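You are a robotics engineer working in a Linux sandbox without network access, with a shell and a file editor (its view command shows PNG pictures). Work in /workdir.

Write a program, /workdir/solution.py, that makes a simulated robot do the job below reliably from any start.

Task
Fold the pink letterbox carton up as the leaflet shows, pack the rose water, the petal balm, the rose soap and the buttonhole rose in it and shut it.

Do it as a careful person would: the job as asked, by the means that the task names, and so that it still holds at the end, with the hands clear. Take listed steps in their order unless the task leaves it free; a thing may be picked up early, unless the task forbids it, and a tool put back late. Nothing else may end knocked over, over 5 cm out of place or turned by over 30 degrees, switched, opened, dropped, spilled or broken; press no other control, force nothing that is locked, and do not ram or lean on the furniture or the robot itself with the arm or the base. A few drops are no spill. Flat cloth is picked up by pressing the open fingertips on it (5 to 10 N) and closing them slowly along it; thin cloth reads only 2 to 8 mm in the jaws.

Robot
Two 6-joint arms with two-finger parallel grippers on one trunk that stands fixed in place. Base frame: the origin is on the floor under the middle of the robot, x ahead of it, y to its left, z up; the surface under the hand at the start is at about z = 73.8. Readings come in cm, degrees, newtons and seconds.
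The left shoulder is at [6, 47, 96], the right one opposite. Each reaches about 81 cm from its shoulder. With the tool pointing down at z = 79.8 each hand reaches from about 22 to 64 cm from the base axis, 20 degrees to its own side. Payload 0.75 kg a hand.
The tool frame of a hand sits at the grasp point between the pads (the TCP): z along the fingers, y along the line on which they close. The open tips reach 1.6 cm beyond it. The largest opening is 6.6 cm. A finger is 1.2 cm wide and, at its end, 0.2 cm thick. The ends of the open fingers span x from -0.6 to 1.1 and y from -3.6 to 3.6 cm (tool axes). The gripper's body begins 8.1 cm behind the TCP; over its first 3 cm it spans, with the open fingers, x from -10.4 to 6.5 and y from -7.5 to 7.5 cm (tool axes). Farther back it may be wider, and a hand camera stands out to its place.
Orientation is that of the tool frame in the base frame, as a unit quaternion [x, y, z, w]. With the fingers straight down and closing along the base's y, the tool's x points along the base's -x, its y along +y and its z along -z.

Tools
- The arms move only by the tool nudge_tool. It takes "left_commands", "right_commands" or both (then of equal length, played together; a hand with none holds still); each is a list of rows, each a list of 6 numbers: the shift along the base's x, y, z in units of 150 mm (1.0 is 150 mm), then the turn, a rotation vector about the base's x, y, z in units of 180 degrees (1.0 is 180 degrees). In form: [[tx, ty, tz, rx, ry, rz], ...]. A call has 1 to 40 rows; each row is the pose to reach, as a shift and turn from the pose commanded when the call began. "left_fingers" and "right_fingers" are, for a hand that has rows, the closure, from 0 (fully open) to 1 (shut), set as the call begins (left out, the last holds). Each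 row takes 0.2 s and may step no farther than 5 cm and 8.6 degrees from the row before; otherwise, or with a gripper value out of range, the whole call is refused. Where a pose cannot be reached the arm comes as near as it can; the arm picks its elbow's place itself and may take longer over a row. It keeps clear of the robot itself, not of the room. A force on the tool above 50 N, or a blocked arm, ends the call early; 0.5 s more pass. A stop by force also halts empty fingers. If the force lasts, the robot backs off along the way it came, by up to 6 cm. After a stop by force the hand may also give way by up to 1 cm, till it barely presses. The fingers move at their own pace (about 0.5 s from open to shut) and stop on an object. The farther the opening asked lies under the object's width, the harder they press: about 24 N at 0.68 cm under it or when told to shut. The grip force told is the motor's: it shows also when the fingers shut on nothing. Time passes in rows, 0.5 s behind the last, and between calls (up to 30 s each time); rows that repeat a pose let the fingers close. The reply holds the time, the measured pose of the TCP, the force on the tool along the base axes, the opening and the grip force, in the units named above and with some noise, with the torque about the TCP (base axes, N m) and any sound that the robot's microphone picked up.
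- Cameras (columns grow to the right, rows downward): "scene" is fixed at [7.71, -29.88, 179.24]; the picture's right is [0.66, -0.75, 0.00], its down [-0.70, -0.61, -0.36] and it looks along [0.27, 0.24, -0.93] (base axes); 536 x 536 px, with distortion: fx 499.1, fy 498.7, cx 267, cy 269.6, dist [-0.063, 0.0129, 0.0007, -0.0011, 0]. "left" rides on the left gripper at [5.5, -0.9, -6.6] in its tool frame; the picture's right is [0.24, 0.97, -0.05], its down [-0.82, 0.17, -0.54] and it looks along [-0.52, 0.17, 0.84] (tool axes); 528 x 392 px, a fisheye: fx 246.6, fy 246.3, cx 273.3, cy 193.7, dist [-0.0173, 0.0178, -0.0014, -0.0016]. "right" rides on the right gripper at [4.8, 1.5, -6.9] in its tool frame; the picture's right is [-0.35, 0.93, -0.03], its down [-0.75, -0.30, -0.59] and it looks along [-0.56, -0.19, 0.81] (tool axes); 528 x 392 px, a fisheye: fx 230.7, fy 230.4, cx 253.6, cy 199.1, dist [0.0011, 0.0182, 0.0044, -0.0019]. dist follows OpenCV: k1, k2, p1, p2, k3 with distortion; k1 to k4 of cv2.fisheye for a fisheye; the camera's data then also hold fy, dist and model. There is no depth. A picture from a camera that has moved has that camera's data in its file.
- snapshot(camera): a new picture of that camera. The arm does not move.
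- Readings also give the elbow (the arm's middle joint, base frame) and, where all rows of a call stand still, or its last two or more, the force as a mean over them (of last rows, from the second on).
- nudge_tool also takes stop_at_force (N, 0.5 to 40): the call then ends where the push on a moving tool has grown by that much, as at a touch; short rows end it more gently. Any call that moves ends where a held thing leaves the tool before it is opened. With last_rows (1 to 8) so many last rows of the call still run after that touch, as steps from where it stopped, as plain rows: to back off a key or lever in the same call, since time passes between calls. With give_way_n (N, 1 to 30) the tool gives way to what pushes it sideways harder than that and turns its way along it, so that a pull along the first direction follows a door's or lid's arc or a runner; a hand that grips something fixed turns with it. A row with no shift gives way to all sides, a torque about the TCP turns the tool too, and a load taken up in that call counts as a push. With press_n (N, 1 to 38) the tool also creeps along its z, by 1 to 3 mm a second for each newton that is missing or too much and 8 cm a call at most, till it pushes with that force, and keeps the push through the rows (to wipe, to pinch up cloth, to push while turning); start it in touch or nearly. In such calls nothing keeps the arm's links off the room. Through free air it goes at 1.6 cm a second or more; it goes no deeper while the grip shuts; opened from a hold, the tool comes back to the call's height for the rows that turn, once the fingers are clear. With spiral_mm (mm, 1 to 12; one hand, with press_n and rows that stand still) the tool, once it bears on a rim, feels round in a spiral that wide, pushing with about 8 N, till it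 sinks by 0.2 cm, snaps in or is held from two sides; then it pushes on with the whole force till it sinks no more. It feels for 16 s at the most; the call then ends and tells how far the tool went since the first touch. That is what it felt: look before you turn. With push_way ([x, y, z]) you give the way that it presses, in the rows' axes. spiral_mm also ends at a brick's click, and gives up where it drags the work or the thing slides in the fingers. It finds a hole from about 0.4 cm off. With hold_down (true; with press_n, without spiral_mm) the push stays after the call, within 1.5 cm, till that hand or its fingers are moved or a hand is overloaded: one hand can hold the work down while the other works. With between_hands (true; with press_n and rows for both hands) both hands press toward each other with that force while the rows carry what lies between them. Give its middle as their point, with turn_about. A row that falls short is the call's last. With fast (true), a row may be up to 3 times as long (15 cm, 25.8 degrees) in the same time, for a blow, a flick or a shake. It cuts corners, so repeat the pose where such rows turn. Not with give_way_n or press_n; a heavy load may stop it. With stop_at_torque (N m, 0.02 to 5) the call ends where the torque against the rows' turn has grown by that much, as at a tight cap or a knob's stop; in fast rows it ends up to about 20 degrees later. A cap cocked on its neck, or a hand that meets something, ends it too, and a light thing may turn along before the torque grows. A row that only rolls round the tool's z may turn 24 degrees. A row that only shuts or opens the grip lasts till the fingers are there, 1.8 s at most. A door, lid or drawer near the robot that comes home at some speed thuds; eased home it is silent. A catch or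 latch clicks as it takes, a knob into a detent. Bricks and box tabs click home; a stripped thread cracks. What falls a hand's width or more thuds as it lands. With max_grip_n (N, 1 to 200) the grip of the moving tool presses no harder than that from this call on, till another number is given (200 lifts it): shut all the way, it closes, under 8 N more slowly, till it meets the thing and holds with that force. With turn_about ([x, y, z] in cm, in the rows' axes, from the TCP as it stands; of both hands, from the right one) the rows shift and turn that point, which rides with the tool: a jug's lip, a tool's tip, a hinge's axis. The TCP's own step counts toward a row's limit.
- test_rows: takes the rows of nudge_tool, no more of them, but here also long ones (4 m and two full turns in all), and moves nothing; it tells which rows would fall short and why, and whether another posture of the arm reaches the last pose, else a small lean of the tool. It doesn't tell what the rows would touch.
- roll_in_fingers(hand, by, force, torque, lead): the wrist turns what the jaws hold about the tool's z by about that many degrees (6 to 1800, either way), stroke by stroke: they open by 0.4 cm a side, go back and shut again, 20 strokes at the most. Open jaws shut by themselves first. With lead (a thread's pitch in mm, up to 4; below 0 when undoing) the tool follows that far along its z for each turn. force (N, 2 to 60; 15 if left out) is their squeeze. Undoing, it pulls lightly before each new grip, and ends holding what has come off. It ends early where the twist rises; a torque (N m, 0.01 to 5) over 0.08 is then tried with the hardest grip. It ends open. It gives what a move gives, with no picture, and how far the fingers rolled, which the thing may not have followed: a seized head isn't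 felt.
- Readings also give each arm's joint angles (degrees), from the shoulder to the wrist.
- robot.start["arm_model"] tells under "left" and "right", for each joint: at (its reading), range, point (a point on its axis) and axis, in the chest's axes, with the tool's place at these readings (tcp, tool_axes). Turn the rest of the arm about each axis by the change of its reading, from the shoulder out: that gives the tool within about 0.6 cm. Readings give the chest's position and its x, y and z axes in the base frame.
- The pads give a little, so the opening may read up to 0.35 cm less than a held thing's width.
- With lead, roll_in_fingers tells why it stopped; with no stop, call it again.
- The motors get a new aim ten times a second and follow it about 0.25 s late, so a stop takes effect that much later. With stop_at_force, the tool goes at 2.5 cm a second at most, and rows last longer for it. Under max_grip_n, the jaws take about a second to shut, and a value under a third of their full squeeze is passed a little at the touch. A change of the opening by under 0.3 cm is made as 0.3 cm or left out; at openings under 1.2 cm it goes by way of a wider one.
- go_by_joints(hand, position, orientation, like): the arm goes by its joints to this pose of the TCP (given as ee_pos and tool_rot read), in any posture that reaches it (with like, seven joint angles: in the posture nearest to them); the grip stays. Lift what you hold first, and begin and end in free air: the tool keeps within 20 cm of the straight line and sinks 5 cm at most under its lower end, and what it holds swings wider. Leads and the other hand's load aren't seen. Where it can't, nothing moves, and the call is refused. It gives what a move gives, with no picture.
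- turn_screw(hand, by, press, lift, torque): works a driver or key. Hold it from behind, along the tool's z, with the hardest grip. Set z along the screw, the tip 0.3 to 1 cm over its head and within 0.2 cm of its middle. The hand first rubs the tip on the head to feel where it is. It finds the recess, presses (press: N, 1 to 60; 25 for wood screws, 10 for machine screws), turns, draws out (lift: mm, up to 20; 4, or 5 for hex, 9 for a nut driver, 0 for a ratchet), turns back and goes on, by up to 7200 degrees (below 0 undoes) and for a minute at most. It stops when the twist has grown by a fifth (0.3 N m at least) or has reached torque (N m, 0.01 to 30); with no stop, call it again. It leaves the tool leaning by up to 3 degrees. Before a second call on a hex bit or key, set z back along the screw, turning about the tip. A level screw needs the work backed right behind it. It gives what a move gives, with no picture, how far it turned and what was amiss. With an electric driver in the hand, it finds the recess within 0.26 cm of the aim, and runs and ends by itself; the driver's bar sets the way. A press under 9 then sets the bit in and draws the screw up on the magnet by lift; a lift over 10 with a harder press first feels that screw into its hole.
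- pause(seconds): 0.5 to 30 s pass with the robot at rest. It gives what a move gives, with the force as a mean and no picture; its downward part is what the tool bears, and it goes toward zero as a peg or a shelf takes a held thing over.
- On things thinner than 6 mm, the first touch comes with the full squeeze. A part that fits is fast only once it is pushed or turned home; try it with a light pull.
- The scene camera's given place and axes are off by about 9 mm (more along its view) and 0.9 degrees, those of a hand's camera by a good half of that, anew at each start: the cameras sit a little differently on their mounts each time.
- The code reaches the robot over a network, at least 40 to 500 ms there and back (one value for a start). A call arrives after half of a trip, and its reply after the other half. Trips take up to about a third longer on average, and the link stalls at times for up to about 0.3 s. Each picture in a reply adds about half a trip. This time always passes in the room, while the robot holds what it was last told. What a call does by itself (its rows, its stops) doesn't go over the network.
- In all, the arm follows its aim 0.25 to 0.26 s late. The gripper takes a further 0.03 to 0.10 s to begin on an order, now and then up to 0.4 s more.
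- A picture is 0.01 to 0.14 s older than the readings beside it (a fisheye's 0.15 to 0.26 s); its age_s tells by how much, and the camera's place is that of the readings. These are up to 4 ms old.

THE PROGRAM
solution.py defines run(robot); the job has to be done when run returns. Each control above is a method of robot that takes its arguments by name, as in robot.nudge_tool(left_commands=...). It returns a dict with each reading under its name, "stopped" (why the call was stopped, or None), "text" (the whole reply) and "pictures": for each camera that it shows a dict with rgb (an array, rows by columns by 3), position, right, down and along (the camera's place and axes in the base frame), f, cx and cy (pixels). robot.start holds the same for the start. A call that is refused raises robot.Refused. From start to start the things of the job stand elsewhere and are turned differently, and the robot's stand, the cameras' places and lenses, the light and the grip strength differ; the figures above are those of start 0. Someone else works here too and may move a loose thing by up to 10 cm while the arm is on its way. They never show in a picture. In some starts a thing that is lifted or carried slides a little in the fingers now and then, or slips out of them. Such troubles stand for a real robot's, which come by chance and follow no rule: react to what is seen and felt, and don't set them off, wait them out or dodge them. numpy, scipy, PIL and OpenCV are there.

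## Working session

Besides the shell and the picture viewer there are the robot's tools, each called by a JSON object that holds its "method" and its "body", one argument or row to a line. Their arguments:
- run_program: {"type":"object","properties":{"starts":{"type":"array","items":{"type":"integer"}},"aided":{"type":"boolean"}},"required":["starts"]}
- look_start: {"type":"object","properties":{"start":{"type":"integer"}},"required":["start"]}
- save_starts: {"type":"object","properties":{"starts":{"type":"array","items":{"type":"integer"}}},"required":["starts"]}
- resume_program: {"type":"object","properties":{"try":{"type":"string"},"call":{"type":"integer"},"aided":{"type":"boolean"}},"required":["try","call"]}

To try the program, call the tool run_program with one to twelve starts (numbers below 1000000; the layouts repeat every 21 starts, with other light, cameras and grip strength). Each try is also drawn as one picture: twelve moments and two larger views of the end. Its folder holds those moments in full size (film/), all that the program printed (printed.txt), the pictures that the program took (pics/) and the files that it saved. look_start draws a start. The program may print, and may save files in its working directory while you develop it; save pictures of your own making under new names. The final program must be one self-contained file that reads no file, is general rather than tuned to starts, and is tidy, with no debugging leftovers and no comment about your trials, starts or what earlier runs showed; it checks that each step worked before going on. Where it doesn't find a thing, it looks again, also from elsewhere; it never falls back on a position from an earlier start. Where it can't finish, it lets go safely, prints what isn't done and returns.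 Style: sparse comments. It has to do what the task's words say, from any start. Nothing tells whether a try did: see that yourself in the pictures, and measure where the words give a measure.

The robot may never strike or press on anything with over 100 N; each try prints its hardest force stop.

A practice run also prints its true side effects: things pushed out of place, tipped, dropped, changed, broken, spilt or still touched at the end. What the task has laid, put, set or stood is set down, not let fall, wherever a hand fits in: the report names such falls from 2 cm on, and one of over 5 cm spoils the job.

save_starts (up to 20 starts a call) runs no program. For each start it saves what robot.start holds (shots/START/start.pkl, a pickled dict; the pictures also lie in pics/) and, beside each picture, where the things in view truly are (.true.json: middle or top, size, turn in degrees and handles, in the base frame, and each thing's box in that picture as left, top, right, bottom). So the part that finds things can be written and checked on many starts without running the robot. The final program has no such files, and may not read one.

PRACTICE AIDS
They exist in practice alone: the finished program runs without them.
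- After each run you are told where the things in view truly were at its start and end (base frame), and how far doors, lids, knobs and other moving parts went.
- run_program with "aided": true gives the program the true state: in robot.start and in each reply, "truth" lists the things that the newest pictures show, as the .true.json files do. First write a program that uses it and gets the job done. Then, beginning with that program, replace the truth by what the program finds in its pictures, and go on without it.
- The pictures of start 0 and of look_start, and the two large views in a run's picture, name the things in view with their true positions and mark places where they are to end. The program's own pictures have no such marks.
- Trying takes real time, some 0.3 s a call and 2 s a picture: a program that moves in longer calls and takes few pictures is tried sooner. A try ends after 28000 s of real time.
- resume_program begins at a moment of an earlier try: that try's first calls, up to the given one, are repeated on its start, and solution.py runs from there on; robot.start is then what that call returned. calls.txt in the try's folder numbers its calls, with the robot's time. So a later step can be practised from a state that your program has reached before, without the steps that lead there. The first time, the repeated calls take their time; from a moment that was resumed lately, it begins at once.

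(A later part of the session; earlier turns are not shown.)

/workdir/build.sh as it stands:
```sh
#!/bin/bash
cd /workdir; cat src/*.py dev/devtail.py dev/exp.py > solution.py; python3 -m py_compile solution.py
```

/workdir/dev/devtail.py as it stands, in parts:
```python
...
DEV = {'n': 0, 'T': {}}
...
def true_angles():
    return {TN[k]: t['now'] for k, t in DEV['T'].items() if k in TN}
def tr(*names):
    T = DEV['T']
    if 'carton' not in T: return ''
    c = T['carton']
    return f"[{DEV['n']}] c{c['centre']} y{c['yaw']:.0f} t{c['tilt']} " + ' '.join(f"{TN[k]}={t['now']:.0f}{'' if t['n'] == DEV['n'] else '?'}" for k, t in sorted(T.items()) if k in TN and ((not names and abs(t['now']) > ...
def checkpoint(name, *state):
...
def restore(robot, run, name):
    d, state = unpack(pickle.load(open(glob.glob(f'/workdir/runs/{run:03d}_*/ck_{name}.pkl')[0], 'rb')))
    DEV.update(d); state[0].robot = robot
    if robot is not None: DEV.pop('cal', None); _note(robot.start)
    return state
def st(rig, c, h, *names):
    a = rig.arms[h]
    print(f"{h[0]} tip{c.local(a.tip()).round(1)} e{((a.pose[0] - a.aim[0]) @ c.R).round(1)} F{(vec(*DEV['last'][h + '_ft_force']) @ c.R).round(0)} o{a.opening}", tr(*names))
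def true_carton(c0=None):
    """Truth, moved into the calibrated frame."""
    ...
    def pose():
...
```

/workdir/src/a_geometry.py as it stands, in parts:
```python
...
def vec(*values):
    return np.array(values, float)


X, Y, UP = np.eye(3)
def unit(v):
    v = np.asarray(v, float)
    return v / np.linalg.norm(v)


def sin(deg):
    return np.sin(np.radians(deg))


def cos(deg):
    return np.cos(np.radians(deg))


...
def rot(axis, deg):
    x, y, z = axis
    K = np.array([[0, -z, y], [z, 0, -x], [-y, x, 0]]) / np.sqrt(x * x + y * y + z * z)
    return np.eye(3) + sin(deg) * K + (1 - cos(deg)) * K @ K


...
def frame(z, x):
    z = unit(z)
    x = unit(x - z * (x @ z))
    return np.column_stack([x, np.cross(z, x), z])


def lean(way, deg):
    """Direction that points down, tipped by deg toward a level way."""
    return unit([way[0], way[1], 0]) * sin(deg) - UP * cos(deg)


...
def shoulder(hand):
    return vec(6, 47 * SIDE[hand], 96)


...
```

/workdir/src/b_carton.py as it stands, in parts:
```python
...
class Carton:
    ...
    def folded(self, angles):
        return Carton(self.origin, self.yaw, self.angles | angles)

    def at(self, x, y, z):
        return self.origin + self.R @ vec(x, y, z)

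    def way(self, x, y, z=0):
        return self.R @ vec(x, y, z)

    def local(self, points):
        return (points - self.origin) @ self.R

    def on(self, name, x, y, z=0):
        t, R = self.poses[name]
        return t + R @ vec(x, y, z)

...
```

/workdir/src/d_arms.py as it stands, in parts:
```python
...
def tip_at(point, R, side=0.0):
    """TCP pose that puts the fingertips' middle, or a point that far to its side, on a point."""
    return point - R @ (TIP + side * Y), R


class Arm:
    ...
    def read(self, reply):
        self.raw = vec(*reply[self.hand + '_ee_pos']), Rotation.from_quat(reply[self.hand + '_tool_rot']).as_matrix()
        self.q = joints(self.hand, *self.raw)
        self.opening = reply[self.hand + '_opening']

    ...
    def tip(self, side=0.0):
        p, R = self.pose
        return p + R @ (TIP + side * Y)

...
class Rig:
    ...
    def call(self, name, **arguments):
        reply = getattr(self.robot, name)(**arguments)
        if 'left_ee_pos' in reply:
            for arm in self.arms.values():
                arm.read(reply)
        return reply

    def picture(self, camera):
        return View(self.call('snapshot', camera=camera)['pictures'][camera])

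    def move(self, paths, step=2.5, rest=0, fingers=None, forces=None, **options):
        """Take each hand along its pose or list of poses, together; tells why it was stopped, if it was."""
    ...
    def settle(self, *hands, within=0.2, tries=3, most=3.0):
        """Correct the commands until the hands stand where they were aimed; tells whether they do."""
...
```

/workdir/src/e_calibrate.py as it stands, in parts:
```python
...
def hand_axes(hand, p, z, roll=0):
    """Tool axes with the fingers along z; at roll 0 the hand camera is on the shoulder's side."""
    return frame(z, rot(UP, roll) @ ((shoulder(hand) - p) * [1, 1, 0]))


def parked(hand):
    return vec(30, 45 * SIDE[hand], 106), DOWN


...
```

```bash
cd /workdir; sed -n '/^def run/,$p' runs/011_start14/solution.py; cat runs/011_start14/printed.txt; sed -n '/^def run/,$p' runs/009_start14/solution.py; cat runs/009_start14/printed.txt
```

```text
def run(robot):
    rig,c=restore(robot,7,'cal')
    L,Rr='left','right'; A=rig.arms[L]
    z=unit(-UP+0.03*c.way(-1,0)+0.05*c.way(0,1)); R2=frame(z,c.way(0,-1))
    sg=np.sign(R2[:,1]@c.way(1,0))
    p=c.at(9.3,-5,0.3)
    T=lambda p,a=0,o=6.6:tip_at(p,rot(c.way(0,-1),a)@R2,-sg*o/2)
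    def show(): print('   in',c.local(A.tip(-sg*A.opening/2)).round(1),'out',c.local(A.tip(sg*A.opening/2)).round(1),DEV['last']['left_finger_force'],end=' '); st(rig,c,L)
    rig.move({L:[T(p+12*UP),T(p+3*UP)]},fingers={L:0})
    rig.move({L:T(p+1*UP)},step=0.5)
    rig.settle(L)
    rig.move({L:T(p)},step=0.3,forces={L:-15*UP})
    show()
    checkpoint('down',rig,c)
    rig.move({L:T(p,0,6.2)},rest=5,forces={L:-15*UP},fingers={L:1},max_grip_n=6)
    show(); rig.picture('left')
    for a in (5,10,20,30,40):
        rig.move({L:[T(p,a-d,6.1) for d in (4,2,0)]},forces={L:-15*UP})
        show()
    rig.picture('left')
    rig.move({L:T(p,40,6.6)},rest=3,forces={L:-5*UP},fingers={L:0}); show()
    rig.move({L:T(p+4*UP+c.way(1,0),40)},step=1)
    show()
    for k in range(2):
        rig.call('pause',seconds=5); print(tr())
    rig.picture('scene'); print(tr())
   in [ 9.5 -5.7  0.1] out [16.1 -5.6 -0. ] 0.1 l tip[12.8 -5.7  0. ] e[ 0.2 -0.6 -0.2] F[-1.  2. 22.] o6.55 [49] c[42.5, 0.4, 74.3] y-178 t0 
CHECKPOINT down call 49
   in [ 9.6 -5.5  0.1] out [15.4 -5.5 -0. ] 8.1 l tip[12.5 -5.5  0. ] e[ 0.1 -0.5 -0.2] F[ 5. -7. 17.] o5.76 [50] c[42.6, 0.2, 74.3] y-178 t0 
   in [ 9.5 -5.5  0.2] out [15.3 -5.5  0.4] 7.2 l tip[12.4 -5.5  0.3] e[ 0.1 -0.5 -0.2] F[ 8. -7. 16.] o5.74 [52] c[42.6, 0.2, 74.3] y-178 t0 side+=5
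   in [ 9.3 -5.5  0.2] out [14.9 -5.6  0.8] 0.5 l tip[12.1 -5.6  0.5] e[-0.1 -0.5 -0.3] F[ 3. -4. 13.] o5.64 [53] c[42.8, 0.1, 74.3] y-179 t0 side+=4
   in [ 9.5 -5.8  0.2] out [13.  -5.8  1.1] 0.0 l tip[11.3 -5.8  0.6] e[-0.8 -0.7 -0.6] F[ 6. -4. 17.] o3.58 [54] c[42.6, 0.3, 74.3] y-179 t0 
   in [10.2 -6.4  0.2] out [11.1 -6.4  0.6] 0.0 l tip[10.6 -6.4  0.4] e[-1.2 -1.2 -1.3] F[ 6. -4. 14.] o0.96 [55] c[42.1, 0.9, 74.3] y-178 t0 
   in [10.5 -6.6  0.2] out [10.5 -6.6  0.2] 25.5 l tip[10.5 -6.6  0.2] e[-1.1 -1.5 -1.9] F[ 9. -5. 14.] o0.0 [56] c[41.8, 1.2, 74.3] y-178 t0 
   in [ 8.4 -5.5  0.3] out [13.8 -5.3  4.1] 0.1 l tip[11.1 -5.4  2.2] e[-0.8 -0.3 -0.1] F[-4.  5.  1.] o6.6 [58] c[44.2, 0.5, 74.3] y-177 t0 
   in [10.1 -5.   3.7] out [15.3 -4.7  7.7] 0.1 l tip[12.7 -4.9  5.7] e[-0.2  0.1 -0.7] F[-8. 10. -4.] o6.6 [59] c[44.1, 0.5, 74.3] y-177 t0 
[60] c[44.1, 0.5, 74.3] y-177 t0 
[61] c[44.1, 0.5, 74.3] y-177 t0 
[62] c[44.1, 0.5, 74.3] y-177 t0 
def run(robot):
    rig,c=restore(robot,7,'cal')
    L,Rr='left','right'
    p=c.at(-2,7,0.3); R=hand_axes(Rr,p,lean(p-shoulder(Rr),28))
    p2=c.at(16.8,-2,0); z=unit(-UP+0.15*c.way(-1,0)+0.15*c.way(0,1)); R2=frame(z,c.way(0,-1))
    s=3.3*np.sign(R2[:,1]@c.way(1,0))
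    T=lambda p:tip_at(p,R2,s)
    def show(): print('   ',c.local(rig.arms[L].tip(s)).round(1),end=' '); st(rig,c,L)
    rig.move({Rr:[tip_at(p+12*UP,R),tip_at(p+3*UP,R)],L:[T(p2+12*UP),T(p2+3*UP)]},fingers={L:0,Rr:1})
    rig.move({Rr:tip_at(p+1*UP,R),L:T(p2+1*UP)},step=0.5)
    rig.settle(L,Rr)
    st(rig,c,Rr); show()
    rig.move({Rr:tip_at(p,R),L:T(p2)},step=0.3,forces={Rr:-10*UP,L:-1*UP})
    st(rig,c,Rr); show()
    checkpoint('down',rig,c)
    rig.move({L:T(c.at(15.5,-2,0))},step=0.3,forces={L:-1*UP+c.way(-3,0)})
    show(); rig.picture('left')
    for a,r in ((10,5.3),(20,5.2),(30,5),(45,4.5),(60,4.2),(75,4.2),(90,4.2)):
        rig.move({L:T(c.at(10.15+r*cos(a)+0.15*sin(a),-2,r*sin(a)))},step=0.4,forces={L:c.way(-3 if a<40 else -1,0)})
        show()
    rig.picture('left')
    rig.move({L:T(c.at(16,-2,6))},step=1)
    show()
    for k in range(2):
        rig.call('pause',seconds=5); print(tr())
    rig.picture('scene'); print(tr())
r tip[-2.   7.   1.2] e[-0.  -0.  -0.1] F[-6. -5. -4.] o0.0 [48] c[42.5, 0.4, 74.3] y-178 t0 
    [16.9 -2.1  1. ] l tip[13.6 -2.1  1.5] e[ 0. -0.  0.] F[-1.  1.  4.] o6.6 [48] c[42.5, 0.4, 74.3] y-178 t0 
r tip[-2.   7.1  0.6] e[-0.   0.1  0.3] F[12. 11. 37.] o0.0 [49] c[42.5, 0.5, 74.3] y-178 t0 
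    [17.  -2.3  0. ] l tip[13.7 -2.3  0.5] e[ 0.2 -0.3 -0. ] F[ 0. -2.  8.] o6.6 [49] c[42.5, 0.5, 74.3] y-178 t0 
CHECKPOINT down call 49
    [15.2 -2.4 -0. ] l tip[12.  -2.3  0.5] e[-0.3 -0.3  0. ] F[ 13. -11.   6.] o6.6 [50] c[42.6, 0.5, 74.3] y-178 t0 
    [14.9 -2.5  0.4] l tip[11.7 -2.4  0.9] e[-0.5 -0.4 -0.5] F[ 8. -4. -8.] o6.6 [52] c[42.9, 0.5, 74.3] y-179 t0 side+=4
    [13.4 -2.4  2.1] l tip[10.1 -2.3  2.6] e[-1.6 -0.3  0.4] F[ 1.  0. -5.] o6.6 [53] c[42.9, 0.5, 74.3] y-179 t0 
    [12.8 -2.4  2.7] l tip[ 9.6 -2.3  3.2] e[-1.7 -0.3  0.2] F[ 1. -1. -6.] o6.6 [54] c[42.9, 0.6, 74.3] y-179 t0 
    [12.7 -1.9  3.4] l tip[ 9.5 -1.9  4. ] e[-0.7  0.1  0.3] F[ 2. -2. -4.] o6.6 [55] c[42.9, 0.6, 74.3] y-179 t0 
    [11.7 -2.1  3.7] l tip[ 8.5 -2.1  4.2] e[-0.6 -0.1  0.1] F[ 4. -8.  2.] o6.6 [56] c[42.9, 0.6, 74.3] y-179 t0 
    [10.7 -2.2  4. ] l tip[ 7.4 -2.1  4.6] e[-0.7 -0.1  0. ] F[  5. -10.   2.] o6.6 [57] c[42.9, 0.6, 74.3] y-179 t0 
    [ 9.6 -2.1  4.1] l tip[ 6.4 -2.1  4.6] e[-0.7 -0.1 -0.1] F[ 5. -8.  2.] o6.6 [58] c[42.9, 0.6, 74.3] y-179 t0 
    [15.8 -1.8  6. ] l tip[12.6 -1.8  6.5] e[-0.2  0.2 -0. ] F[-5. 10. -4.] o6.6 [60] c[42.9, 0.6, 74.3] y-179 t0 
[61] c[42.9, 0.6, 74.3] y-179 t0 
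[62] c[42.9, 0.6, 74.3] y-179 t0 
[63] c[42.9, 0.6, 74.3] y-179 t0 
```

```bash
cd /workdir; cat > dev/exp.py <<'E'
def run(robot):
    rig,c=restore(robot,11,'down')
    L,Rr='left','right'; A=rig.arms[L]
    z=unit(-UP+0.03*c.way(-1,0)+0.05*c.way(0,1)); R2=frame(z,c.way(0,-1))
    sg=np.sign(R2[:,1]@c.way(1,0))
    p=c.at(9.3,-5,0.3)
    T=lambda p,a=0,o=6.6:tip_at(p,rot(c.way(0,-1),a)@R2,-sg*o/2)
    def show(): print('   in',c.local(A.tip(-sg*A.opening/2)).round(1),'out',c.local(A.tip(sg*A.opening/2)).round(1),DEV['last']['left_finger_force'],end=' '); st(rig,c,L)
    rig.move({L:T(p,0,6.2)},rest=5,forces={L:-15*UP},fingers={L:1},max_grip_n=14)
    show()
    rig.move({L:[T(p,a,6.1) for a in range(6,43,6)]},forces={L:-15*UP})
    show()
    rig.picture('left')
    rig.move({L:T(p,42,6.6)},rest=3,forces={L:-5*UP},fingers={L:0}); show()
    rig.move({L:T(p+4*UP+c.way(1,0),20)},step=1)
    show()
    for k in range(2):
        rig.call('pause',seconds=5); print(tr())
    rig.picture('scene'); print(tr())
E
./build.sh
```

```text
(no output)
```

{"method": "resume_program", "body": {
  "try": "011_start14",
  "call": 49,
  "aided": true
}}

```text
start 14: the program ran to its end; ended at 105 s after 8 calls; force stops 0; side effects: none; picture: runs/013_start14/film.png
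truly, at the start (base frame, cm): pink letterbox carton middle [42.5, 0.4, 74.3], turned -178.0 degrees; rose water middle [43.6, 39.8, 75.5], turned 146.0 degrees; pink letterbox carton inside top [42.5, 0.3, 74.5], turned -178.0 degrees; petal balm middle [62.7, 25.8, 75.4], turned -16.0 degrees; rose soap middle [39.6, -45.1, 75.3], turned 66.0 degrees; buttonhole rose middle [39.2, -37.1, 76.2], turned 78.0 degrees; pink letterbox carton right front ear middle [29.3, 10.7, 74.3], turned to -0.0 degrees (shut 90.0, open 0.0); pink letterbox carton front wall middle [42.1, 11.2, 74.3], turned to -0.0 degrees (shut 90.0, open 0.0); pink letterbox carton wall top middle [42.0, 14.2, 74.3], turned to -0.0 degrees (shut 90.0, open 0.0); pink letterbox carton right side middle [29.7, 0.0, 74.3], turned to 0.0 degrees (shut 90.0, open 0.0); pink letterbox carton inner wall middle [41.9, 17.2, 74.3], turned to -0.0 degrees (shut 90.0, open 0.0); pink letterbox carton right back ear middle [30.1, -10.8, 74.3], turned to 0.0 degrees (shut 90.0, open 0.0); pink letterbox carton right lid wing middle [31.5, -21.4, 74.3], turned to 0.0 degrees (shut 90.0, open 0.0); pink letterbox carton back wall middle [42.9, -10.4, 74.3], turned to -0.0 degrees (shut 90.0, open 0.0); pink letterbox carton lid middle [43.2, -20.7, 74.3], turned to 0.0 degrees (shut 90.0, open 0.0); pink letterbox carton left front ear middle [54.9, 11.6, 74.3], turned to -0.0 degrees (shut 90.0, open 0.0)
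truly, at the end (base frame, cm): pink letterbox carton middle [44.0, 0.7, 74.3], turned -177.0 degrees; rose water middle [43.6, 39.8, 75.5], turned 146.0 degrees; pink letterbox carton inside top [44.0, 0.5, 74.5], turned -177.0 degrees; petal balm middle [62.7, 25.8, 75.4], turned -16.0 degrees; rose soap middle [39.6, -45.1, 75.3], turned 66.0 degrees; buttonhole rose middle [39.2, -37.1, 76.2], turned 78.0 degrees; pink letterbox carton right side middle [31.2, -0.1, 74.4], turned to 0.6 degrees (shut 90.0, open 0.0); pink letterbox carton right front ear middle [30.6, 10.7, 74.4], turned to 0.0 degrees (shut 90.0, open 0.0); pink letterbox carton front wall middle [43.4, 11.5, 74.3], turned to 0.0 degrees (shut 90.0, open 0.0); pink letterbox carton right back ear middle [31.8, -10.8, 74.4], turned to 0.0 degrees (shut 90.0, open 0.0); pink letterbox carton wall top middle [43.2, 14.4, 74.3], turned to -0.0 degrees (shut 90.0, open 0.0); pink letterbox carton inner wall middle [43.1, 17.4, 74.3], turned to -0.0 degrees (shut 90.0, open 0.0); pink letterbox carton back wall middle [44.6, -10.2, 74.3], turned to -0.0 degrees (shut 90.0, open 0.0); pink letterbox carton right lid wing middle [33.5, -21.4, 74.3], turned to 0.0 degrees (shut 90.0, open 0.0); pink letterbox carton left side middle [56.8, 1.4, 74.3], turned to 0.0 degrees (shut 90.0, open 0.0); pink letterbox carton left front ear middle [56.2, 12.1, 74.3], turned to 0.0 degrees (shut 90.0, open 0.0)
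truly, parts that move: pink letterbox carton right front ear turns from 90 (shut) to 0 (open) degrees: -0 at the start, -0 to -0 on the way, 0 at the end; pink letterbox carton front wall turns from 90 (shut) to 0 (open) degrees: -0 at the start, -0 to -0 on the way, 0 at the end; pink letterbox carton wall top turns from 90 (shut) to 0 (open) degrees: -0 at the start, -0 to -0 on the way, -0 at the end; pink letterbox carton right side turns from 90 (shut) to 0 (open) degrees: 0 at the start, 0 to 0.6 on the way, 0.6 at the end; pink letterbox carton inner wall turns from 90 (shut) to 0 (open) degrees: -0 at the start, -0 to -0 on the way, -0 at the end; pink letterbox carton right back ear turns from 90 (shut) to 0 (open) degrees: 0 at the start, 0 to 0 on the way, 0 at the end; pink letterbox carton right lid wing turns from 90 (shut) to 0 (open) degrees: 0 at the start, 0 to 0 on the way, 0 at the end; pink letterbox carton back wall turns from 90 (shut) to 0 (open) degrees: -0 at the start, -0 to -0 on the way, -0 at the end
   in [ 9.6 -5.6  0.1] out [15.4 -5.6 -0. ] 12.9 l tip[12.5 -5.6  0. ] e[ 0.1 -0.6 -0.2] F[  6. -10.  18.] o5.88 [50] c[42.5, 0.2, 74.3] y-178 t0 
   in [ 9.8 -6.6  0.2] out [10.4 -6.6  0.7] 0.0 l tip[10.1 -6.6  0.4] e[-1.4 -1.5 -1.7] F[ 7. -4. 16.] o0.74 [51] c[42.4, 1.2, 74.3] y-178 t0 
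   in [ 8.1 -5.6  0.4] out [13.3 -5.4  4.3] 0.0 l tip[10.7 -5.5  2.4] e[-1.  -0.4 -0. ] F[-4.  3.  2.] o6.55 [53] c[44.4, 0.5, 74.3] y-177 t0 
   in [10.  -4.9  4.1] out [16.3 -4.7  6.2] 0.0 l tip[13.2 -4.8  5.1] e[-0.3  0.2 -0.2] F[-7. 10. -3.] o6.55 [54] c[44.0, 0.7, 74.3] y-177 t0 
[55] c[44.0, 0.7, 74.3] y-177 t0 
[56] c[44.0, 0.7, 74.3] y-177 t0 
[57] c[44.0, 0.7, 74.3] y-177 t0
```

```bash
cd /workdir; sed -i "s/{t\['now'\]:.0f}/{t['now']:.1f}/; s/abs(t\['now'\]) > 1.5/abs(t['now']) > 0.25/" dev/devtail.py; cat > dev/exp.py <<'E'
def run(robot):
    rig,c=restore(robot,11,'down')
    L,Rr='left','right'; A=rig.arms[L]
    z=unit(-UP+0.03*c.way(-1,0)+0.05*c.way(0,1)); R2=frame(z,c.way(0,-1))
    sg=np.sign(R2[:,1]@c.way(1,0))
    p=c.at(9.3,-5,0.3)
    T=lambda p,a=0,o=6.6:tip_at(p,rot(c.way(0,-1),a)@R2,-sg*o/2)
    def show(): print('   in',c.local(A.tip(-sg*A.opening/2)).round(2),'out',c.local(A.tip(sg*A.opening/2)).round(2),DEV['last']['left_finger_force'],A.opening,DEV['last']['time_s'],(vec(*DEV['last']['left_moment'])@c.R).round(2),tr())
    rig.move({L:T(p,-3,6.2)},rest=2,forces={L:-15*UP},fingers={L:1},max_grip_n=200)
    show()
    for a in range(-1,20,2):
        rig.move({L:T(p,a,6.1)},forces={L:-15*UP})
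        show()
        if A.opening<5: break
E
./build.sh
```

```text
(no output)
```

{"method": "resume_program", "body": {
  "try": "011_start14",
  "call": 49,
  "aided": true
}}

```text
start 14: the program ran to its end; ended at 88 s after 2 calls; force stops 0; side effects: none; picture: runs/014_start14/film.png
truly, at the start (base frame, cm): pink letterbox carton middle [42.5, 0.4, 74.3], turned -178.0 degrees; rose water middle [43.6, 39.8, 75.5], turned 146.0 degrees; pink letterbox carton inside top [42.5, 0.3, 74.5], turned -178.0 degrees; petal balm middle [62.7, 25.8, 75.4], turned -16.0 degrees; rose soap middle [39.6, -45.1, 75.3], turned 66.0 degrees; buttonhole rose middle [39.2, -37.1, 76.2], turned 78.0 degrees; pink letterbox carton right front ear middle [29.3, 10.7, 74.3], turned to -0.0 degrees (shut 90.0, open 0.0); pink letterbox carton front wall middle [42.1, 11.2, 74.3], turned to -0.0 degrees (shut 90.0, open 0.0); pink letterbox carton wall top middle [42.0, 14.2, 74.3], turned to -0.0 degrees (shut 90.0, open 0.0); pink letterbox carton right side middle [29.7, 0.0, 74.3], turned to 0.0 degrees (shut 90.0, open 0.0); pink letterbox carton inner wall middle [41.9, 17.2, 74.3], turned to -0.0 degrees (shut 90.0, open 0.0); pink letterbox carton right back ear middle [30.1, -10.8, 74.3], turned to 0.0 degrees (shut 90.0, open 0.0); pink letterbox carton right lid wing middle [31.5, -21.4, 74.3], turned to 0.0 degrees (shut 90.0, open 0.0); pink letterbox carton back wall middle [42.9, -10.4, 74.3], turned to -0.0 degrees (shut 90.0, open 0.0); pink letterbox carton lid middle [43.2, -20.7, 74.3], turned to 0.0 degrees (shut 90.0, open 0.0); pink letterbox carton left front ear middle [54.9, 11.6, 74.3], turned to -0.0 degrees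 (shut 90.0, open 0.0)
truly, at the end (base frame, cm): pink letterbox carton middle [45.2, 0.5, 74.3], turned -178.0 degrees; rose water middle [43.6, 39.8, 75.5], turned 146.0 degrees; pink letterbox carton inside top [45.2, 0.4, 74.5], turned -178.0 degrees; petal balm middle [62.7, 25.8, 75.4], turned -16.0 degrees; rose soap middle [39.6, -45.1, 75.3], turned 66.0 degrees; buttonhole rose middle [39.2, -37.1, 76.2], turned 78.0 degrees; pink letterbox carton right front ear middle [32.1, 10.8, 74.4], turned to 1.4 degrees (shut 90.0, open 0.0); pink letterbox carton right side middle [32.4, 0.1, 74.3], turned to -0.1 degrees (shut 90.0, open 0.0); pink letterbox carton right back ear middle [32.8, -10.7, 74.3], turned to 0.1 degrees (shut 90.0, open 0.0); pink letterbox carton front wall middle [44.9, 11.4, 74.3], turned to 0.0 degrees (shut 90.0, open 0.0); pink letterbox carton wall top middle [44.8, 14.3, 74.3], turned to -0.0 degrees (shut 90.0, open 0.0); pink letterbox carton inner wall middle [44.7, 17.3, 74.3], turned to -0.0 degrees (shut 90.0, open 0.0); pink letterbox carton back wall middle [45.6, -10.3, 74.3], turned to -0.0 degrees (shut 90.0, open 0.0); pink letterbox carton right lid wing middle [34.3, -21.3, 74.3], turned to 0.0 degrees (shut 90.0, open 0.0); pink letterbox carton left front ear middle [57.7, 11.7, 74.3], turned to 0.0 degrees (shut 90.0, open 0.0); pink letterbox carton left side middle [58.1, 1.0, 74.3], turned to -0.0 degrees (shut 90.0, open 0.0)
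truly, parts that move: pink letterbox carton right front ear turns from 90 (shut) to 0 (open) degrees: -0 at the start, -0 to 1.4 on the way, 1.4 at the end; pink letterbox carton front wall turns from 90 (shut) to 0 (open) degrees: -0 at the start, -0 to -0 on the way, 0 at the end; pink letterbox carton wall top turns from 90 (shut) to 0 (open) degrees: -0 at the start, -0 to -0 on the way, -0 at the end; pink letterbox carton right side turns from 90 (shut) to 0 (open) degrees: 0 at the start, -0.1 to 0 on the way, -0.1 at the end; pink letterbox carton inner wall turns from 90 (shut) to 0 (open) degrees: -0 at the start, -0 to -0 on the way, -0 at the end; pink letterbox carton right back ear turns from 90 (shut) to 0 (open) degrees: 0 at the start, 0 to 0.1 on the way, 0.1 at the end; pink letterbox carton right lid wing turns from 90 (shut) to 0 (open) degrees: 0 at the start, 0 to 0 on the way, 0 at the end; pink letterbox carton back wall turns from 90 (shut) to 0 (open) degrees: -0 at the start, -0 to -0 on the way, -0 at the end
   in [12.85 -5.64 -0.06] out [12.85 -5.64 -0.06] 26.1 0.0 87.1 [ 0.17  0.08 -0.04] [50] c[45.2, 0.5, 74.3] y-178 t0 front ear+=1.4
   in [12.97 -5.69 -0.13] out [12.97 -5.69 -0.13] 26.1 0.0 87.9 [-0.05  0.06  0.06] [51] c[45.2, 0.5, 74.3] y-178 t0 front ear+=1.4
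```

```bash
cd /workdir; cat > dev/exp.py <<'E'
def run(robot):
    rig,c=restore(robot,7,'cal'); true_carton(c)
    L,Rr='left','right'; A=rig.arms[L]
    out=c.way(0,-1); axis=np.cross(out,UP)
    R2=frame(unit(-UP+0.05*c.way(-1,0)),c.way(1,0))
    sg=np.sign(R2[:,1]@out)
    p=c.at(12.4,-7.6,0.28)
    T=lambda p,a=-2,o=6.6:tip_at(p,rot(axis,a)@R2,-sg*o/2)
    def show(): print('   in',c.local(A.tip(-sg*A.opening/2)).round(2),'out',c.local(A.tip(sg*A.opening/2)).round(2),DEV['last']['left_finger_force'],A.opening,DEV['last']['time_s'],(vec(*DEV['last']['left_moment'])@c.R).round(2),tr())
    rig.move({L:[T(p+12*UP),T(p+3*UP)]},fingers={L:0})
    rig.move({L:T(p+0.6*UP)},step=0.5)
    rig.settle(L,within=0.12); show()
    F=-6*UP
    rig.move({L:T(p)},step=0.3,forces={L:F})
    show()
    checkpoint('down',rig,c)
    rig.move({L:T(p,-2,6.3)},rest=5,forces={L:F},fingers={L:1},max_grip_n=3)
    show()
    for a in (3,8,14,22,30,40):
        rig.move({L:T(p,a,6.2)},forces={L:F})
        show()
        if A.opening<5: break
    rig.move({L:T(p,a,6.6)},rest=3,forces={L:-2*UP},fingers={L:0}); show()
    rig.move({L:T(p+4*UP+out,a)},step=1)
    show()
    rig.call('pause',seconds=10); print(tr())
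E
./build.sh
```

```text
(no output)
```

{"method": "resume_program", "body": {
  "try": "007_start14",
  "call": 45,
  "aided": true
}}

```text
start 14: the program ran to its end; ended at 102 s after 10 calls; force stops 0; side effects: none; picture: runs/015_start14/film.png
truly, at the start (base frame, cm): pink letterbox carton middle [42.5, 0.4, 74.3], turned -178.0 degrees; rose water middle [43.6, 39.8, 75.5], turned 146.0 degrees; pink letterbox carton inside top [42.5, 0.3, 74.5], turned -178.0 degrees; petal balm middle [62.7, 25.8, 75.4], turned -16.0 degrees; rose soap middle [39.6, -45.1, 75.3], turned 66.0 degrees; buttonhole rose middle [39.2, -37.1, 76.2], turned 78.0 degrees; pink letterbox carton right front ear middle [29.3, 10.7, 74.3], turned to -0.0 degrees (shut 90.0, open 0.0); pink letterbox carton front wall middle [42.1, 11.2, 74.3], turned to -0.0 degrees (shut 90.0, open 0.0); pink letterbox carton wall top middle [42.0, 14.2, 74.3], turned to -0.0 degrees (shut 90.0, open 0.0); pink letterbox carton right side middle [29.7, 0.0, 74.3], turned to 0.0 degrees (shut 90.0, open 0.0); pink letterbox carton inner wall middle [41.9, 17.2, 74.3], turned to -0.0 degrees (shut 90.0, open 0.0); pink letterbox carton right back ear middle [30.1, -10.8, 74.3], turned to 0.0 degrees (shut 90.0, open 0.0); pink letterbox carton right lid wing middle [31.5, -21.4, 74.3], turned to 0.0 degrees (shut 90.0, open 0.0); pink letterbox carton back wall middle [42.9, -10.4, 74.3], turned to -0.0 degrees (shut 90.0, open 0.0); pink letterbox carton lid middle [43.2, -20.7, 74.3], turned to 0.0 degrees (shut 90.0, open 0.0); pink letterbox carton left front ear middle [54.9, 11.6, 74.3], turned to -0.0 degrees (shut 90.0, open 0.0)
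truly, at the end (base frame, cm): pink letterbox carton middle [42.6, -0.3, 74.3], turned -178.0 degrees; rose water middle [43.6, 39.8, 75.5], turned 146.0 degrees; pink letterbox carton inside top [42.6, -0.5, 74.5], turned -178.0 degrees; petal balm middle [62.7, 25.8, 75.4], turned -16.0 degrees; rose soap middle [39.6, -45.1, 75.3], turned 66.0 degrees; buttonhole rose middle [39.2, -37.1, 76.2], turned 78.0 degrees; pink letterbox carton right front ear middle [29.5, 10.1, 74.3], turned to 0.0 degrees (shut 90.0, open 0.0); pink letterbox carton right side middle [29.8, -0.6, 74.3], turned to -0.0 degrees (shut 90.0, open 0.0); pink letterbox carton front wall middle [42.3, 10.5, 74.3], turned to 0.0 degrees (shut 90.0, open 0.0); pink letterbox carton wall top middle [42.2, 13.5, 74.3], turned to -0.0 degrees (shut 90.0, open 0.0); pink letterbox carton inner wall middle [42.1, 16.4, 74.3], turned to -0.0 degrees (shut 90.0, open 0.0); pink letterbox carton right back ear middle [30.1, -11.4, 74.3], turned to -0.0 degrees (shut 90.0, open 0.0); pink letterbox carton left front ear middle [55.1, 10.8, 74.3], turned to 0.0 degrees (shut 90.0, open 0.0); pink letterbox carton back wall middle [42.9, -11.1, 74.3], turned to -0.0 degrees (shut 90.0, open 0.0); pink letterbox carton left side middle [55.4, 0.0, 74.3], turned to 0.0 degrees (shut 90.0, open 0.0); pink letterbox carton right lid wing middle [31.4, -22.1, 74.3], turned to 0.0 degrees (shut 90.0, open 0.0)
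truly, parts that move: pink letterbox carton right front ear turns from 90 (shut) to 0 (open) degrees: -0 at the start, -0 to 0.1 on the way, 0 at the end; pink letterbox carton front wall turns from 90 (shut) to 0 (open) degrees: -0 at the start, -0 to -0 on the way, 0 at the end; pink letterbox carton wall top turns from 90 (shut) to 0 (open) degrees: -0 at the start, -0 to -0 on the way, -0 at the end; pink letterbox carton right side turns from 90 (shut) to 0 (open) degrees: 0 at the start, 0 to 0 on the way, -0 at the end; pink letterbox carton inner wall turns from 90 (shut) to 0 (open) degrees: -0 at the start, -0 to -0 on the way, -0 at the end; pink letterbox carton right back ear turns from 90 (shut) to 0 (open) degrees: 0 at the start, 0 to 0 on the way, -0 at the end; pink letterbox carton right lid wing turns from 90 (shut) to 0 (open) degrees: 0 at the start, 0 to 0 on the way, 0 at the end; pink letterbox carton back wall turns from 90 (shut) to 0 (open) degrees: -0 at the start, -0 to -0 on the way, -0 at the end
   in [12.43 -7.7   0.9 ] out [ 12.39 -14.3    0.74] 0.2 6.6 84.2 [-0.21 -0.17  0.06] [48] c[42.5, 0.4, 74.3] y-178 t0 
   in [12.62 -7.92  0.17] out [ 12.54 -14.51   0.03] 0.1 6.6 85.1 [-0.09 -0.16 -0.07] [49] c[42.5, 0.4, 74.3] y-178 t0 
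CHECKPOINT down call 49
   in [12.52 -8.07  0.15] out [ 12.45 -13.81   0.03] 1.8 5.74 86.9 [0.35 0.02 0.01] [50] c[42.5, 0.4, 74.3] y-178 t0 
   in [12.47 -8.09  0.17] out [ 12.45 -13.65   0.5 ] 0.1 5.57 87.8 [ 0.26  0.03 -0.01] [51] c[42.6, 0.4, 74.3] y-178 t0 
   in [12.49 -8.68  0.19] out [ 12.47 -12.79   0.77] 0.5 4.15 88.7 [0.32 0.09 0.  ] [52] c[42.5, 0.9, 74.3] y-179 t0 
   in [12.47 -7.47  0.21] out [ 12.44 -14.     1.13] 0.1 6.6 90.0 [ 0.25  0.11 -0.02] [53] c[42.6, -0.3, 74.3] y-178 t0 
   in [12.34 -8.33  4.31] out [ 12.29 -14.86   5.25] 0.0 6.6 91.7 [ 0.17  0.15 -0.04] [54] c[42.6, -0.3, 74.3] y-178 t0 
[55] c[42.6, -0.3, 74.3] y-178 t0
```

```bash
cd /workdir; cat > dev/exp.py <<'E'
def hold(rig,hand,p,f=20):
    R=hand_axes(hand,p,lean(p-shoulder(hand),22))
    rig.move({hand:[tip_at(p+12*UP,R),tip_at(p+3*UP,R)]},fingers={hand:1})
    rig.move({hand:tip_at(p+1*UP,R)},step=0.5); rig.settle(hand)
    rig.move({hand:tip_at(p+0.5*UP,R)},step=0.3,forces={hand:-f*UP})
def pry(rig,hand,edge,inward,crease,beta,push,press,lifts,step=1.0):
    c=true_carton(); A=rig.arms[hand]
    w=c.way(*inward); e=c.at(*edge,0)
    x=np.cross(w,UP); x=x*np.sign(x@(shoulder(hand)-e))
    R=frame(lean(w,beta),x); s=-3.3*np.sign(R[:,1]@w)
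    T=lambda p:tip_at(p,R,s)
    h=0.2*sin(beta)*UP
    def show(tag):
        d=A.tip(s)-true_carton().at(*edge,0); F=vec(*DEV['last'][hand+'_ft_force'])
        print(f'  {tag} in{d@w:.2f} z{d[2]:.2f} F{F@w:.0f},{F[2]:.0f}',tr().split(' t',1)[1])
    print('pry',edge,beta,push,press)
    rig.move({hand:[T(e-w+10*UP),T(e-w+3*UP)]},fingers={hand:0})
    rig.move({hand:T(e-w+h+0.6*UP)},step=0.5); rig.settle(hand)
    rig.move({hand:T(e-w+h)},step=0.3,forces={hand:-1*UP}); show('down')
    rig.move({hand:T(e+h)},step=0.3,forces={hand:-0.5*UP+push*w}); show('touch')
    if press:
        rig.move({hand:T(e+h)},rest=3,forces={hand:-press*UP+push*w}); show('press')
    for z in lifts:
        a=np.degrees(np.arcsin(z/crease))
        rig.move({hand:T(e+w*crease*(1-cos(a))+z*UP)},step=step,forces={hand:push*w}); show(f'lift{z}')
    rig.move({hand:T(A.tip(s)-3*w+1*UP)}); show('off')
    rig.move({hand:T(e-w+12*UP)})
def run(robot):
    rig,c=restore(robot,7,'cal'); true_carton(c)
    L,Rr='left','right'
    hold(rig,L,c.at(0,-3,0))
    pry(rig,Rr,(0,33.2),(0,-1),25,10,2,0,(1,3,6,10))
    rig.move({L:tip_at(c.at(0,-3,15),rig.arms[L].aim[1])}); rig.move({L:parked(L)})
    c=true_carton(); hold(rig,Rr,c.at(0,5,0))
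    pry(rig,L,(0,-19.3),(0,1),11.1,10,3,0,(1,2,4))
    if true_angles()['front']<1: pry(rig,L,(0,-19.3),(0,1),11.1,22,3,25,(0.3,1,2,4))
    rig.move({L:parked(L),Rr:tip_at(c.at(0,5,15),rig.arms[Rr].aim[1])})
    rig.picture('scene'); print(tr())
E
./build.sh
```

```text
(no output)
```

{"method": "resume_program", "body": {
  "try": "007_start14",
  "call": 45,
  "aided": true
}}

```text
start 14: the program ran to its end; ended at 146 s after 47 calls; force stops 0; side effects: none; picture: runs/016_start14/film.png
truly, at the start (base frame, cm): pink letterbox carton middle [42.5, 0.4, 74.3], turned -178.0 degrees; rose water middle [43.6, 39.8, 75.5], turned 146.0 degrees; pink letterbox carton inside top [42.5, 0.3, 74.5], turned -178.0 degrees; petal balm middle [62.7, 25.8, 75.4], turned -16.0 degrees; rose soap middle [39.6, -45.1, 75.3], turned 66.0 degrees; buttonhole rose middle [39.2, -37.1, 76.2], turned 78.0 degrees; pink letterbox carton right front ear middle [29.3, 10.7, 74.3], turned to -0.0 degrees (shut 90.0, open 0.0); pink letterbox carton front wall middle [42.1, 11.2, 74.3], turned to -0.0 degrees (shut 90.0, open 0.0); pink letterbox carton wall top middle [42.0, 14.2, 74.3], turned to -0.0 degrees (shut 90.0, open 0.0); pink letterbox carton right side middle [29.7, 0.0, 74.3], turned to 0.0 degrees (shut 90.0, open 0.0); pink letterbox carton inner wall middle [41.9, 17.2, 74.3], turned to -0.0 degrees (shut 90.0, open 0.0); pink letterbox carton right back ear middle [30.1, -10.8, 74.3], turned to 0.0 degrees (shut 90.0, open 0.0); pink letterbox carton right lid wing middle [31.5, -21.4, 74.3], turned to 0.0 degrees (shut 90.0, open 0.0); pink letterbox carton back wall middle [42.9, -10.4, 74.3], turned to -0.0 degrees (shut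 90.0, open 0.0); pink letterbox carton lid middle [43.2, -20.7, 74.3], turned to 0.0 degrees (shut 90.0, open 0.0); pink letterbox carton left front ear middle [54.9, 11.6, 74.3], turned to -0.0 degrees (shut 90.0, open 0.0)
truly, at the end (base frame, cm): pink letterbox carton middle [41.5, 1.2, 74.3], turned -178.0 degrees; rose water middle [43.6, 39.8, 75.5], turned 146.0 degrees; pink letterbox carton inside top [41.5, 1.1, 74.5], turned -178.0 degrees; petal balm middle [62.7, 25.8, 75.4], turned -16.0 degrees; rose soap middle [39.6, -45.1, 75.3], turned 66.0 degrees; buttonhole rose middle [39.2, -37.2, 76.2], turned 76.0 degrees; pink letterbox carton back wall middle [42.0, -9.6, 74.3], turned to -0.0 degrees (shut 90.0, open 0.0); pink letterbox carton left side middle [54.3, 1.8, 74.3], turned to 0.0 degrees (shut 90.0, open 0.0); pink letterbox carton left back ear middle [54.8, -9.0, 74.3], turned to 0.0 degrees (shut 90.0, open 0.0); pink letterbox carton right side middle [28.7, 0.7, 74.3], turned to 0.0 degrees (shut 90.0, open 0.0); pink letterbox carton right back ear middle [29.2, -10.1, 74.3], turned to 0.0 degrees (shut 90.0, open 0.0); pink letterbox carton front wall middle [41.1, 12.1, 74.3], turned to 0.0 degrees (shut 90.0, open 0.0); pink letterbox carton lid middle [42.4, -19.9, 74.5], turned to 1.1 degrees (shut 90.0, open 0.0); pink letterbox carton wall top middle [40.9, 15.0, 74.3], turned to -0.0 degrees (shut 90.0, open 0.0); pink letterbox carton left front ear middle [53.9, 12.5, 74.3], turned to 0.0 degrees (shut 90.0, open 0.0); pink letterbox carton left lid wing middle [54.2, -19.7, 74.5], turned to -0.0 degrees (shut 90.0, open 0.0)
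truly, parts that move: pink letterbox carton right front ear turns from 90 (shut) to 0 (open) degrees: -0 at the start, -0 to -0 on the way, 0 at the end; pink letterbox carton front wall turns from 90 (shut) to 0 (open) degrees: -0 at the start, -0 to -0 on the way, 0 at the end; pink letterbox carton wall top turns from 90 (shut) to 0 (open) degrees: -0 at the start, -0 to -0 on the way, -0 at the end; pink letterbox carton right side turns from 90 (shut) to 0 (open) degrees: 0 at the start, 0 to 0 on the way, 0 at the end; pink letterbox carton inner wall turns from 90 (shut) to 0 (open) degrees: -0 at the start, -0 to -0 on the way, 0 at the end; pink letterbox carton right back ear turns from 90 (shut) to 0 (open) degrees: 0 at the start, 0 to 0 on the way, 0 at the end; pink letterbox carton right lid wing turns from 90 (shut) to 0 (open) degrees: 0 at the start, 0 to 0 on the way, -0 at the end; pink letterbox carton back wall turns from 90 (shut) to 0 (open) degrees: -0 at the start, -0 to 9.9 on the way, -0 at the end
pry (0, 33.2) 10 2 0
  down in-1.13 z0.10 F0,7 0 
  touch in0.04 z0.11 F-10,7 0 
  lift1 in0.07 z0.95 F-7,-6 0 back=0.9 lid=1.5
  lift3 in0.19 z2.97 F-8,-5 0 back=3.0 lid=4.8
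  lift6 in0.81 z6.12 F-7,-3 0 back=6.0 lid=9.8 flap=1.8
  lift10 in2.39 z10.24 F-8,-3 0 back=9.9 lid=17.1 flap=3.8
  off in-0.34 z11.41 F3,-3 0 lid=1.3 flap=0.7
pry (0, -19.3) 10 3 0
  down in-1.14 z0.04 F-2,3 0 lid=1.2? flap=0.7?
  touch in1.12 z0.22 F-6,2 0 lid=1.2? flap=0.7?
  lift1 in1.42 z1.31 F1,-5 0 lid=1.2? flap=0.7?
  lift2 in1.56 z2.23 F-0,-6 0 lid=1.2? flap=0.7?
  lift4 in2.26 z4.28 F-1,-6 0 lid=1.2? flap=0.7?
  off in-0.46 z5.53 F4,-4 0 lid=1.2 flap=0.7?
pry (0, -19.3) 22 3 25
  down in-0.83 z0.17 F-4,3 0 lid=1.2? flap=0.7?
  touch in1.24 z0.22 F-4,4 0 lid=1.2? flap=0.7?
  press in0.98 z0.03 F10,24 0 lid=1.2? flap=0.7?
  lift0.3 in1.63 z0.59 F-0,-5 0 lid=1.2? flap=0.7?
  lift1 in1.69 z1.43 F0,-6 0 lid=1.2? flap=0.7?
  lift2 in1.83 z2.40 F-0,-6 0 lid=1.2? flap=0.7?
  lift4 in2.47 z4.40 F-1,-6 0 lid=1.2? flap=0.7?
  off in0.04 z5.73 F4,-4 0 lid=1.2 flap=0.7?
[92] c[41.5, 1.2, 74.3] y-178 t0 lid=1.1 flap=0.7?
```

```bash
cd /workdir; python3 - <<'E'
s=open('dev/exp.py').read()
s=s[:s.index('def run')]+'''def run(robot):
    rig,c=restore(robot,7,'cal'); true_carton(c)
    L,Rr='left','right'; A=rig.arms[Rr]
    hold(rig,L,c.at(0,-3,0))
    w=c.way(0,-1); e=c.at(-3,33.2,0)
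    x=np.cross(w,UP); x=x*np.sign(x@(shoulder(Rr)-e))
    R=frame(lean(w,15),x); s=-3.3*np.sign(R[:,1]@w)
    T=lambda p:tip_at(p,R,s)
    rig.move({Rr:[T(e-.6*w+10*UP),T(e-.6*w+3*UP)]},fingers={Rr:0})
    rig.move({Rr:T(e-.6*w+0.6*UP)},step=0.5); rig.settle(Rr)
    rig.move({Rr:T(e-.6*w)},step=0.3,forces={Rr:-2*UP})
    rig.move({Rr:T(e)},step=0.3,forces={Rr:-1*UP+2*w})
    def at(t): return c.folded({'back':0.58*t,'lid':t,'flap':0.22*t}).on('flap',-3,33.2,-0.1)
    for ts in ((2,5,9,13,17,21,25),(29,33,37),(41,45,49),(53,57,61)):
        d=unit(c.at(-3,18,0)-at(ts[-1]))
        rig.move({Rr:[T(at(t)) for t in ts]},step=3,forces={Rr:2*d})
        print(c.local(A.tip(s)),c.local(true_carton().on('flap',-3,33.2,-0.1)),vec(*DEV['last']['right_ft_force'])@c.R,tr())
    rig.move({Rr:T(A.tip(s)-3*w+4*UP)}); print(tr())
    rig.call('pause',seconds=10); print(tr())
    rig.picture('scene'); print(tr())
'''
open('dev/exp.py','w').write(s)
E
./build.sh
```

```text
(no output)
```

{"method": "resume_program", "body": {
  "try": "007_start14",
  "call": 45,
  "aided": true
}}

```text
start 14: the program ran to its end; ended at 113 s after 18 calls; force stops 0; side effects: giftbox is still touched; picture: runs/017_start14/film.png
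truly, at the start (base frame, cm): pink letterbox carton middle [42.5, 0.4, 74.3], turned -178.0 degrees; rose water middle [43.6, 39.8, 75.5], turned 146.0 degrees; pink letterbox carton inside top [42.5, 0.3, 74.5], turned -178.0 degrees; petal balm middle [62.7, 25.8, 75.4], turned -16.0 degrees; rose soap middle [39.6, -45.1, 75.3], turned 66.0 degrees; buttonhole rose middle [39.2, -37.1, 76.2], turned 78.0 degrees; pink letterbox carton right front ear middle [29.3, 10.7, 74.3], turned to -0.0 degrees (shut 90.0, open 0.0); pink letterbox carton front wall middle [42.1, 11.2, 74.3], turned to -0.0 degrees (shut 90.0, open 0.0); pink letterbox carton wall top middle [42.0, 14.2, 74.3], turned to -0.0 degrees (shut 90.0, open 0.0); pink letterbox carton right side middle [29.7, 0.0, 74.3], turned to 0.0 degrees (shut 90.0, open 0.0); pink letterbox carton inner wall middle [41.9, 17.2, 74.3], turned to -0.0 degrees (shut 90.0, open 0.0); pink letterbox carton right back ear middle [30.1, -10.8, 74.3], turned to 0.0 degrees (shut 90.0, open 0.0); pink letterbox carton right lid wing middle [31.5, -21.4, 74.3], turned to 0.0 degrees (shut 90.0, open 0.0); pink letterbox carton back wall middle [42.9, -10.4, 74.3], turned to -0.0 degrees (shut 90.0, open 0.0); pink letterbox carton lid middle [43.2, -20.7, 74.3], turned to 0.0 degrees (shut 90.0, open 0.0); pink letterbox carton left front ear middle [54.9, 11.6, 74.3], turned to -0.0 degrees (shut 90.0, open 0.0)
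truly, at the end (base frame, cm): pink letterbox carton middle [42.3, 0.8, 74.3], turned -178.0 degrees; rose water middle [43.6, 39.8, 75.5], turned 146.0 degrees; pink letterbox carton inside top [42.3, 0.6, 74.5], turned -178.0 degrees; petal balm middle [62.7, 25.8, 75.4], turned -16.0 degrees; rose soap middle [39.6, -45.1, 75.3], turned 66.0 degrees; buttonhole rose middle [39.2, -37.1, 76.2], turned 78.0 degrees; pink letterbox carton front wall middle [41.8, 11.6, 74.3], turned to 0.0 degrees (shut 90.0, open 0.0); pink letterbox carton wall top middle [41.7, 14.6, 74.3], turned to -0.0 degrees (shut 90.0, open 0.0); pink letterbox carton right side middle [29.5, 0.3, 74.3], turned to 0.0 degrees (shut 90.0, open 0.0); pink letterbox carton inner wall middle [41.6, 17.5, 74.3], turned to -0.0 degrees (shut 90.0, open 0.0); pink letterbox carton left side middle [55.1, 1.3, 74.3], turned to 0.0 degrees (shut 90.0, open 0.0); pink letterbox carton right front ear middle [29.1, 11.0, 74.3], turned to 0.0 degrees (shut 90.0, open 0.0); pink letterbox carton back wall middle [42.7, -10.1, 74.3], turned to 0.0 degrees (shut 90.0, open 0.0); pink letterbox carton left front ear middle [54.6, 12.0, 74.3], turned to 0.0 degrees (shut 90.0, open 0.0); pink letterbox carton right back ear middle [29.9, -10.5, 74.3], turned to 0.0 degrees (shut 90.0, open 0.0); pink letterbox carton left back ear middle [55.5, -9.5, 74.3], turned to 0.0 degrees (shut 90.0, open 0.0)
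truly, parts that move: pink letterbox carton right front ear turns from 90 (shut) to 0 (open) degrees: -0 at the start, -0 to -0 on the way, 0 at the end; pink letterbox carton front wall turns from 90 (shut) to 0 (open) degrees: -0 at the start, -0 to -0 on the way, 0 at the end; pink letterbox carton wall top turns from 90 (shut) to 0 (open) degrees: -0 at the start, -0 to -0 on the way, -0 at the end; pink letterbox carton right side turns from 90 (shut) to 0 (open) degrees: 0 at the start, 0 to 0 on the way, 0 at the end; pink letterbox carton inner wall turns from 90 (shut) to 0 (open) degrees: -0 at the start, -0 to -0 on the way, -0 at the end; pink letterbox carton right back ear turns from 90 (shut) to 0 (open) degrees: 0 at the start, 0 to 0 on the way, 0 at the end; pink letterbox carton right lid wing turns from 90 (shut) to 0 (open) degrees: 0 at the start, 0 to 0 on the way, 0 at the end; pink letterbox carton back wall turns from 90 (shut) to 0 (open) degrees: -0 at the start, -0 to -0 on the way, 0 at the end
[-3.17 27.5  14.25] [-2.97 32.83  0.12] [ 0.01  0.2  -5.3 ] [57] c[42.3, 0.8, 74.3] y-178 t0 flap=1.0
[-3.27 22.52 18.78] [-2.99 32.82  0.12] [ 8.5   4.32 -2.2 ] [58] c[42.3, 0.8, 74.3] y-178 t0 flap=1.0?
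[-3.69 16.39 21.46] [-2.99 32.82  0.12] [10.81  6.72 -3.3 ] [59] c[42.3, 0.8, 74.3] y-178 t0 flap=1.0?
[-4.14  9.62 21.79] [-2.99 32.82  0.12] [15.07 12.23 -5.1 ] [60] c[42.3, 0.8, 74.3] y-178 t0 flap=1.0?
[61] c[42.3, 0.8, 74.3] y-178 t0 flap=1.0?
[62] c[42.3, 0.8, 74.3] y-178 t0 flap=1.0?
[63] c[42.3, 0.8, 74.3] y-178 t0 flap=1.0?
```

```bash
cd /workdir; python3 - <<'E'
s=open('dev/exp.py').read()
s=s[:s.index('def pry')]+'''def pry(rig,hand,name,edge,inward,crease,beta,push,press,lifts,step=0.5):
    c=true_carton(); A=rig.arms[hand]
    w=c.way(*inward); e=c.at(*edge,0)
    x=np.cross(w,UP); x=x*np.sign(x@(shoulder(hand)-e))
    R=frame(lean(w,beta),x); s=-3.3*np.sign(R[:,1]@w)
    T=lambda p:tip_at(p,R,s)
    def show(tag):
        d=A.tip(s)-true_carton().on(name,*edge,-0.14); F=vec(*DEV['last'][hand+'_ft_force'])
        print(f'  {tag} in{d@w:.2f} z{d[2]:.2f} F{F@w:.0f},{F[2]:.0f} b{np.degrees(np.arcsin(A.pose[1][:,2]@w)):.0f}',tr().split(' t',1)[1]); return d[2]
    print('pry',edge,beta,push,press)
    rig.move({hand:[T(e-.6*w+6*UP),T(e-.6*w+3*UP)]},fingers={hand:0})
    rig.move({hand:T(e-.6*w+0.6*UP)},step=0.5); rig.settle(hand)
    rig.move({hand:T(e-.6*w)},step=0.3,forces={hand:-4*UP}); show('down')
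    rig.move({hand:T(e)},step=0.3,forces={hand:-4*UP+push*w}); show('touch')
    if press:
        rig.move({hand:T(e)},rest=3,forces={hand:-press*UP+(push+0.5*press)*w}); show('press')
    for z in lifts:
        a=np.degrees(np.arcsin(z/crease)); e=true_carton().at(*edge,0)
        rig.move({hand:T(e+w*crease*(1-cos(a))+z*UP)},step=step,rest=2,forces={hand:push*w})
        if show(f'lift{z}')>0.5: break
    rig.move({hand:T(A.tip(s)-3*w+1*UP)}); show('off')
def run(robot):
    rig,c=restore(robot,7,'cal'); true_carton(c)
    L,Rr='left','right'; A=rig.arms[Rr]
    hold(rig,Rr,c.at(0,5,0),25)
    for b,push,press in ((10,4,0),(18,4,20),(28,4,20)):
        pry(rig,L,'inner',(0,-19.3),(0,1),9,b,push,press,(0.3,1,2,3,4,5,6,7))
        if true_angles()['front']>2: break
    rig.call('pause',seconds=10); print(tr())
'''
open('dev/exp.py','w').write(s)
E
./build.sh
```

```text
(no output)
```

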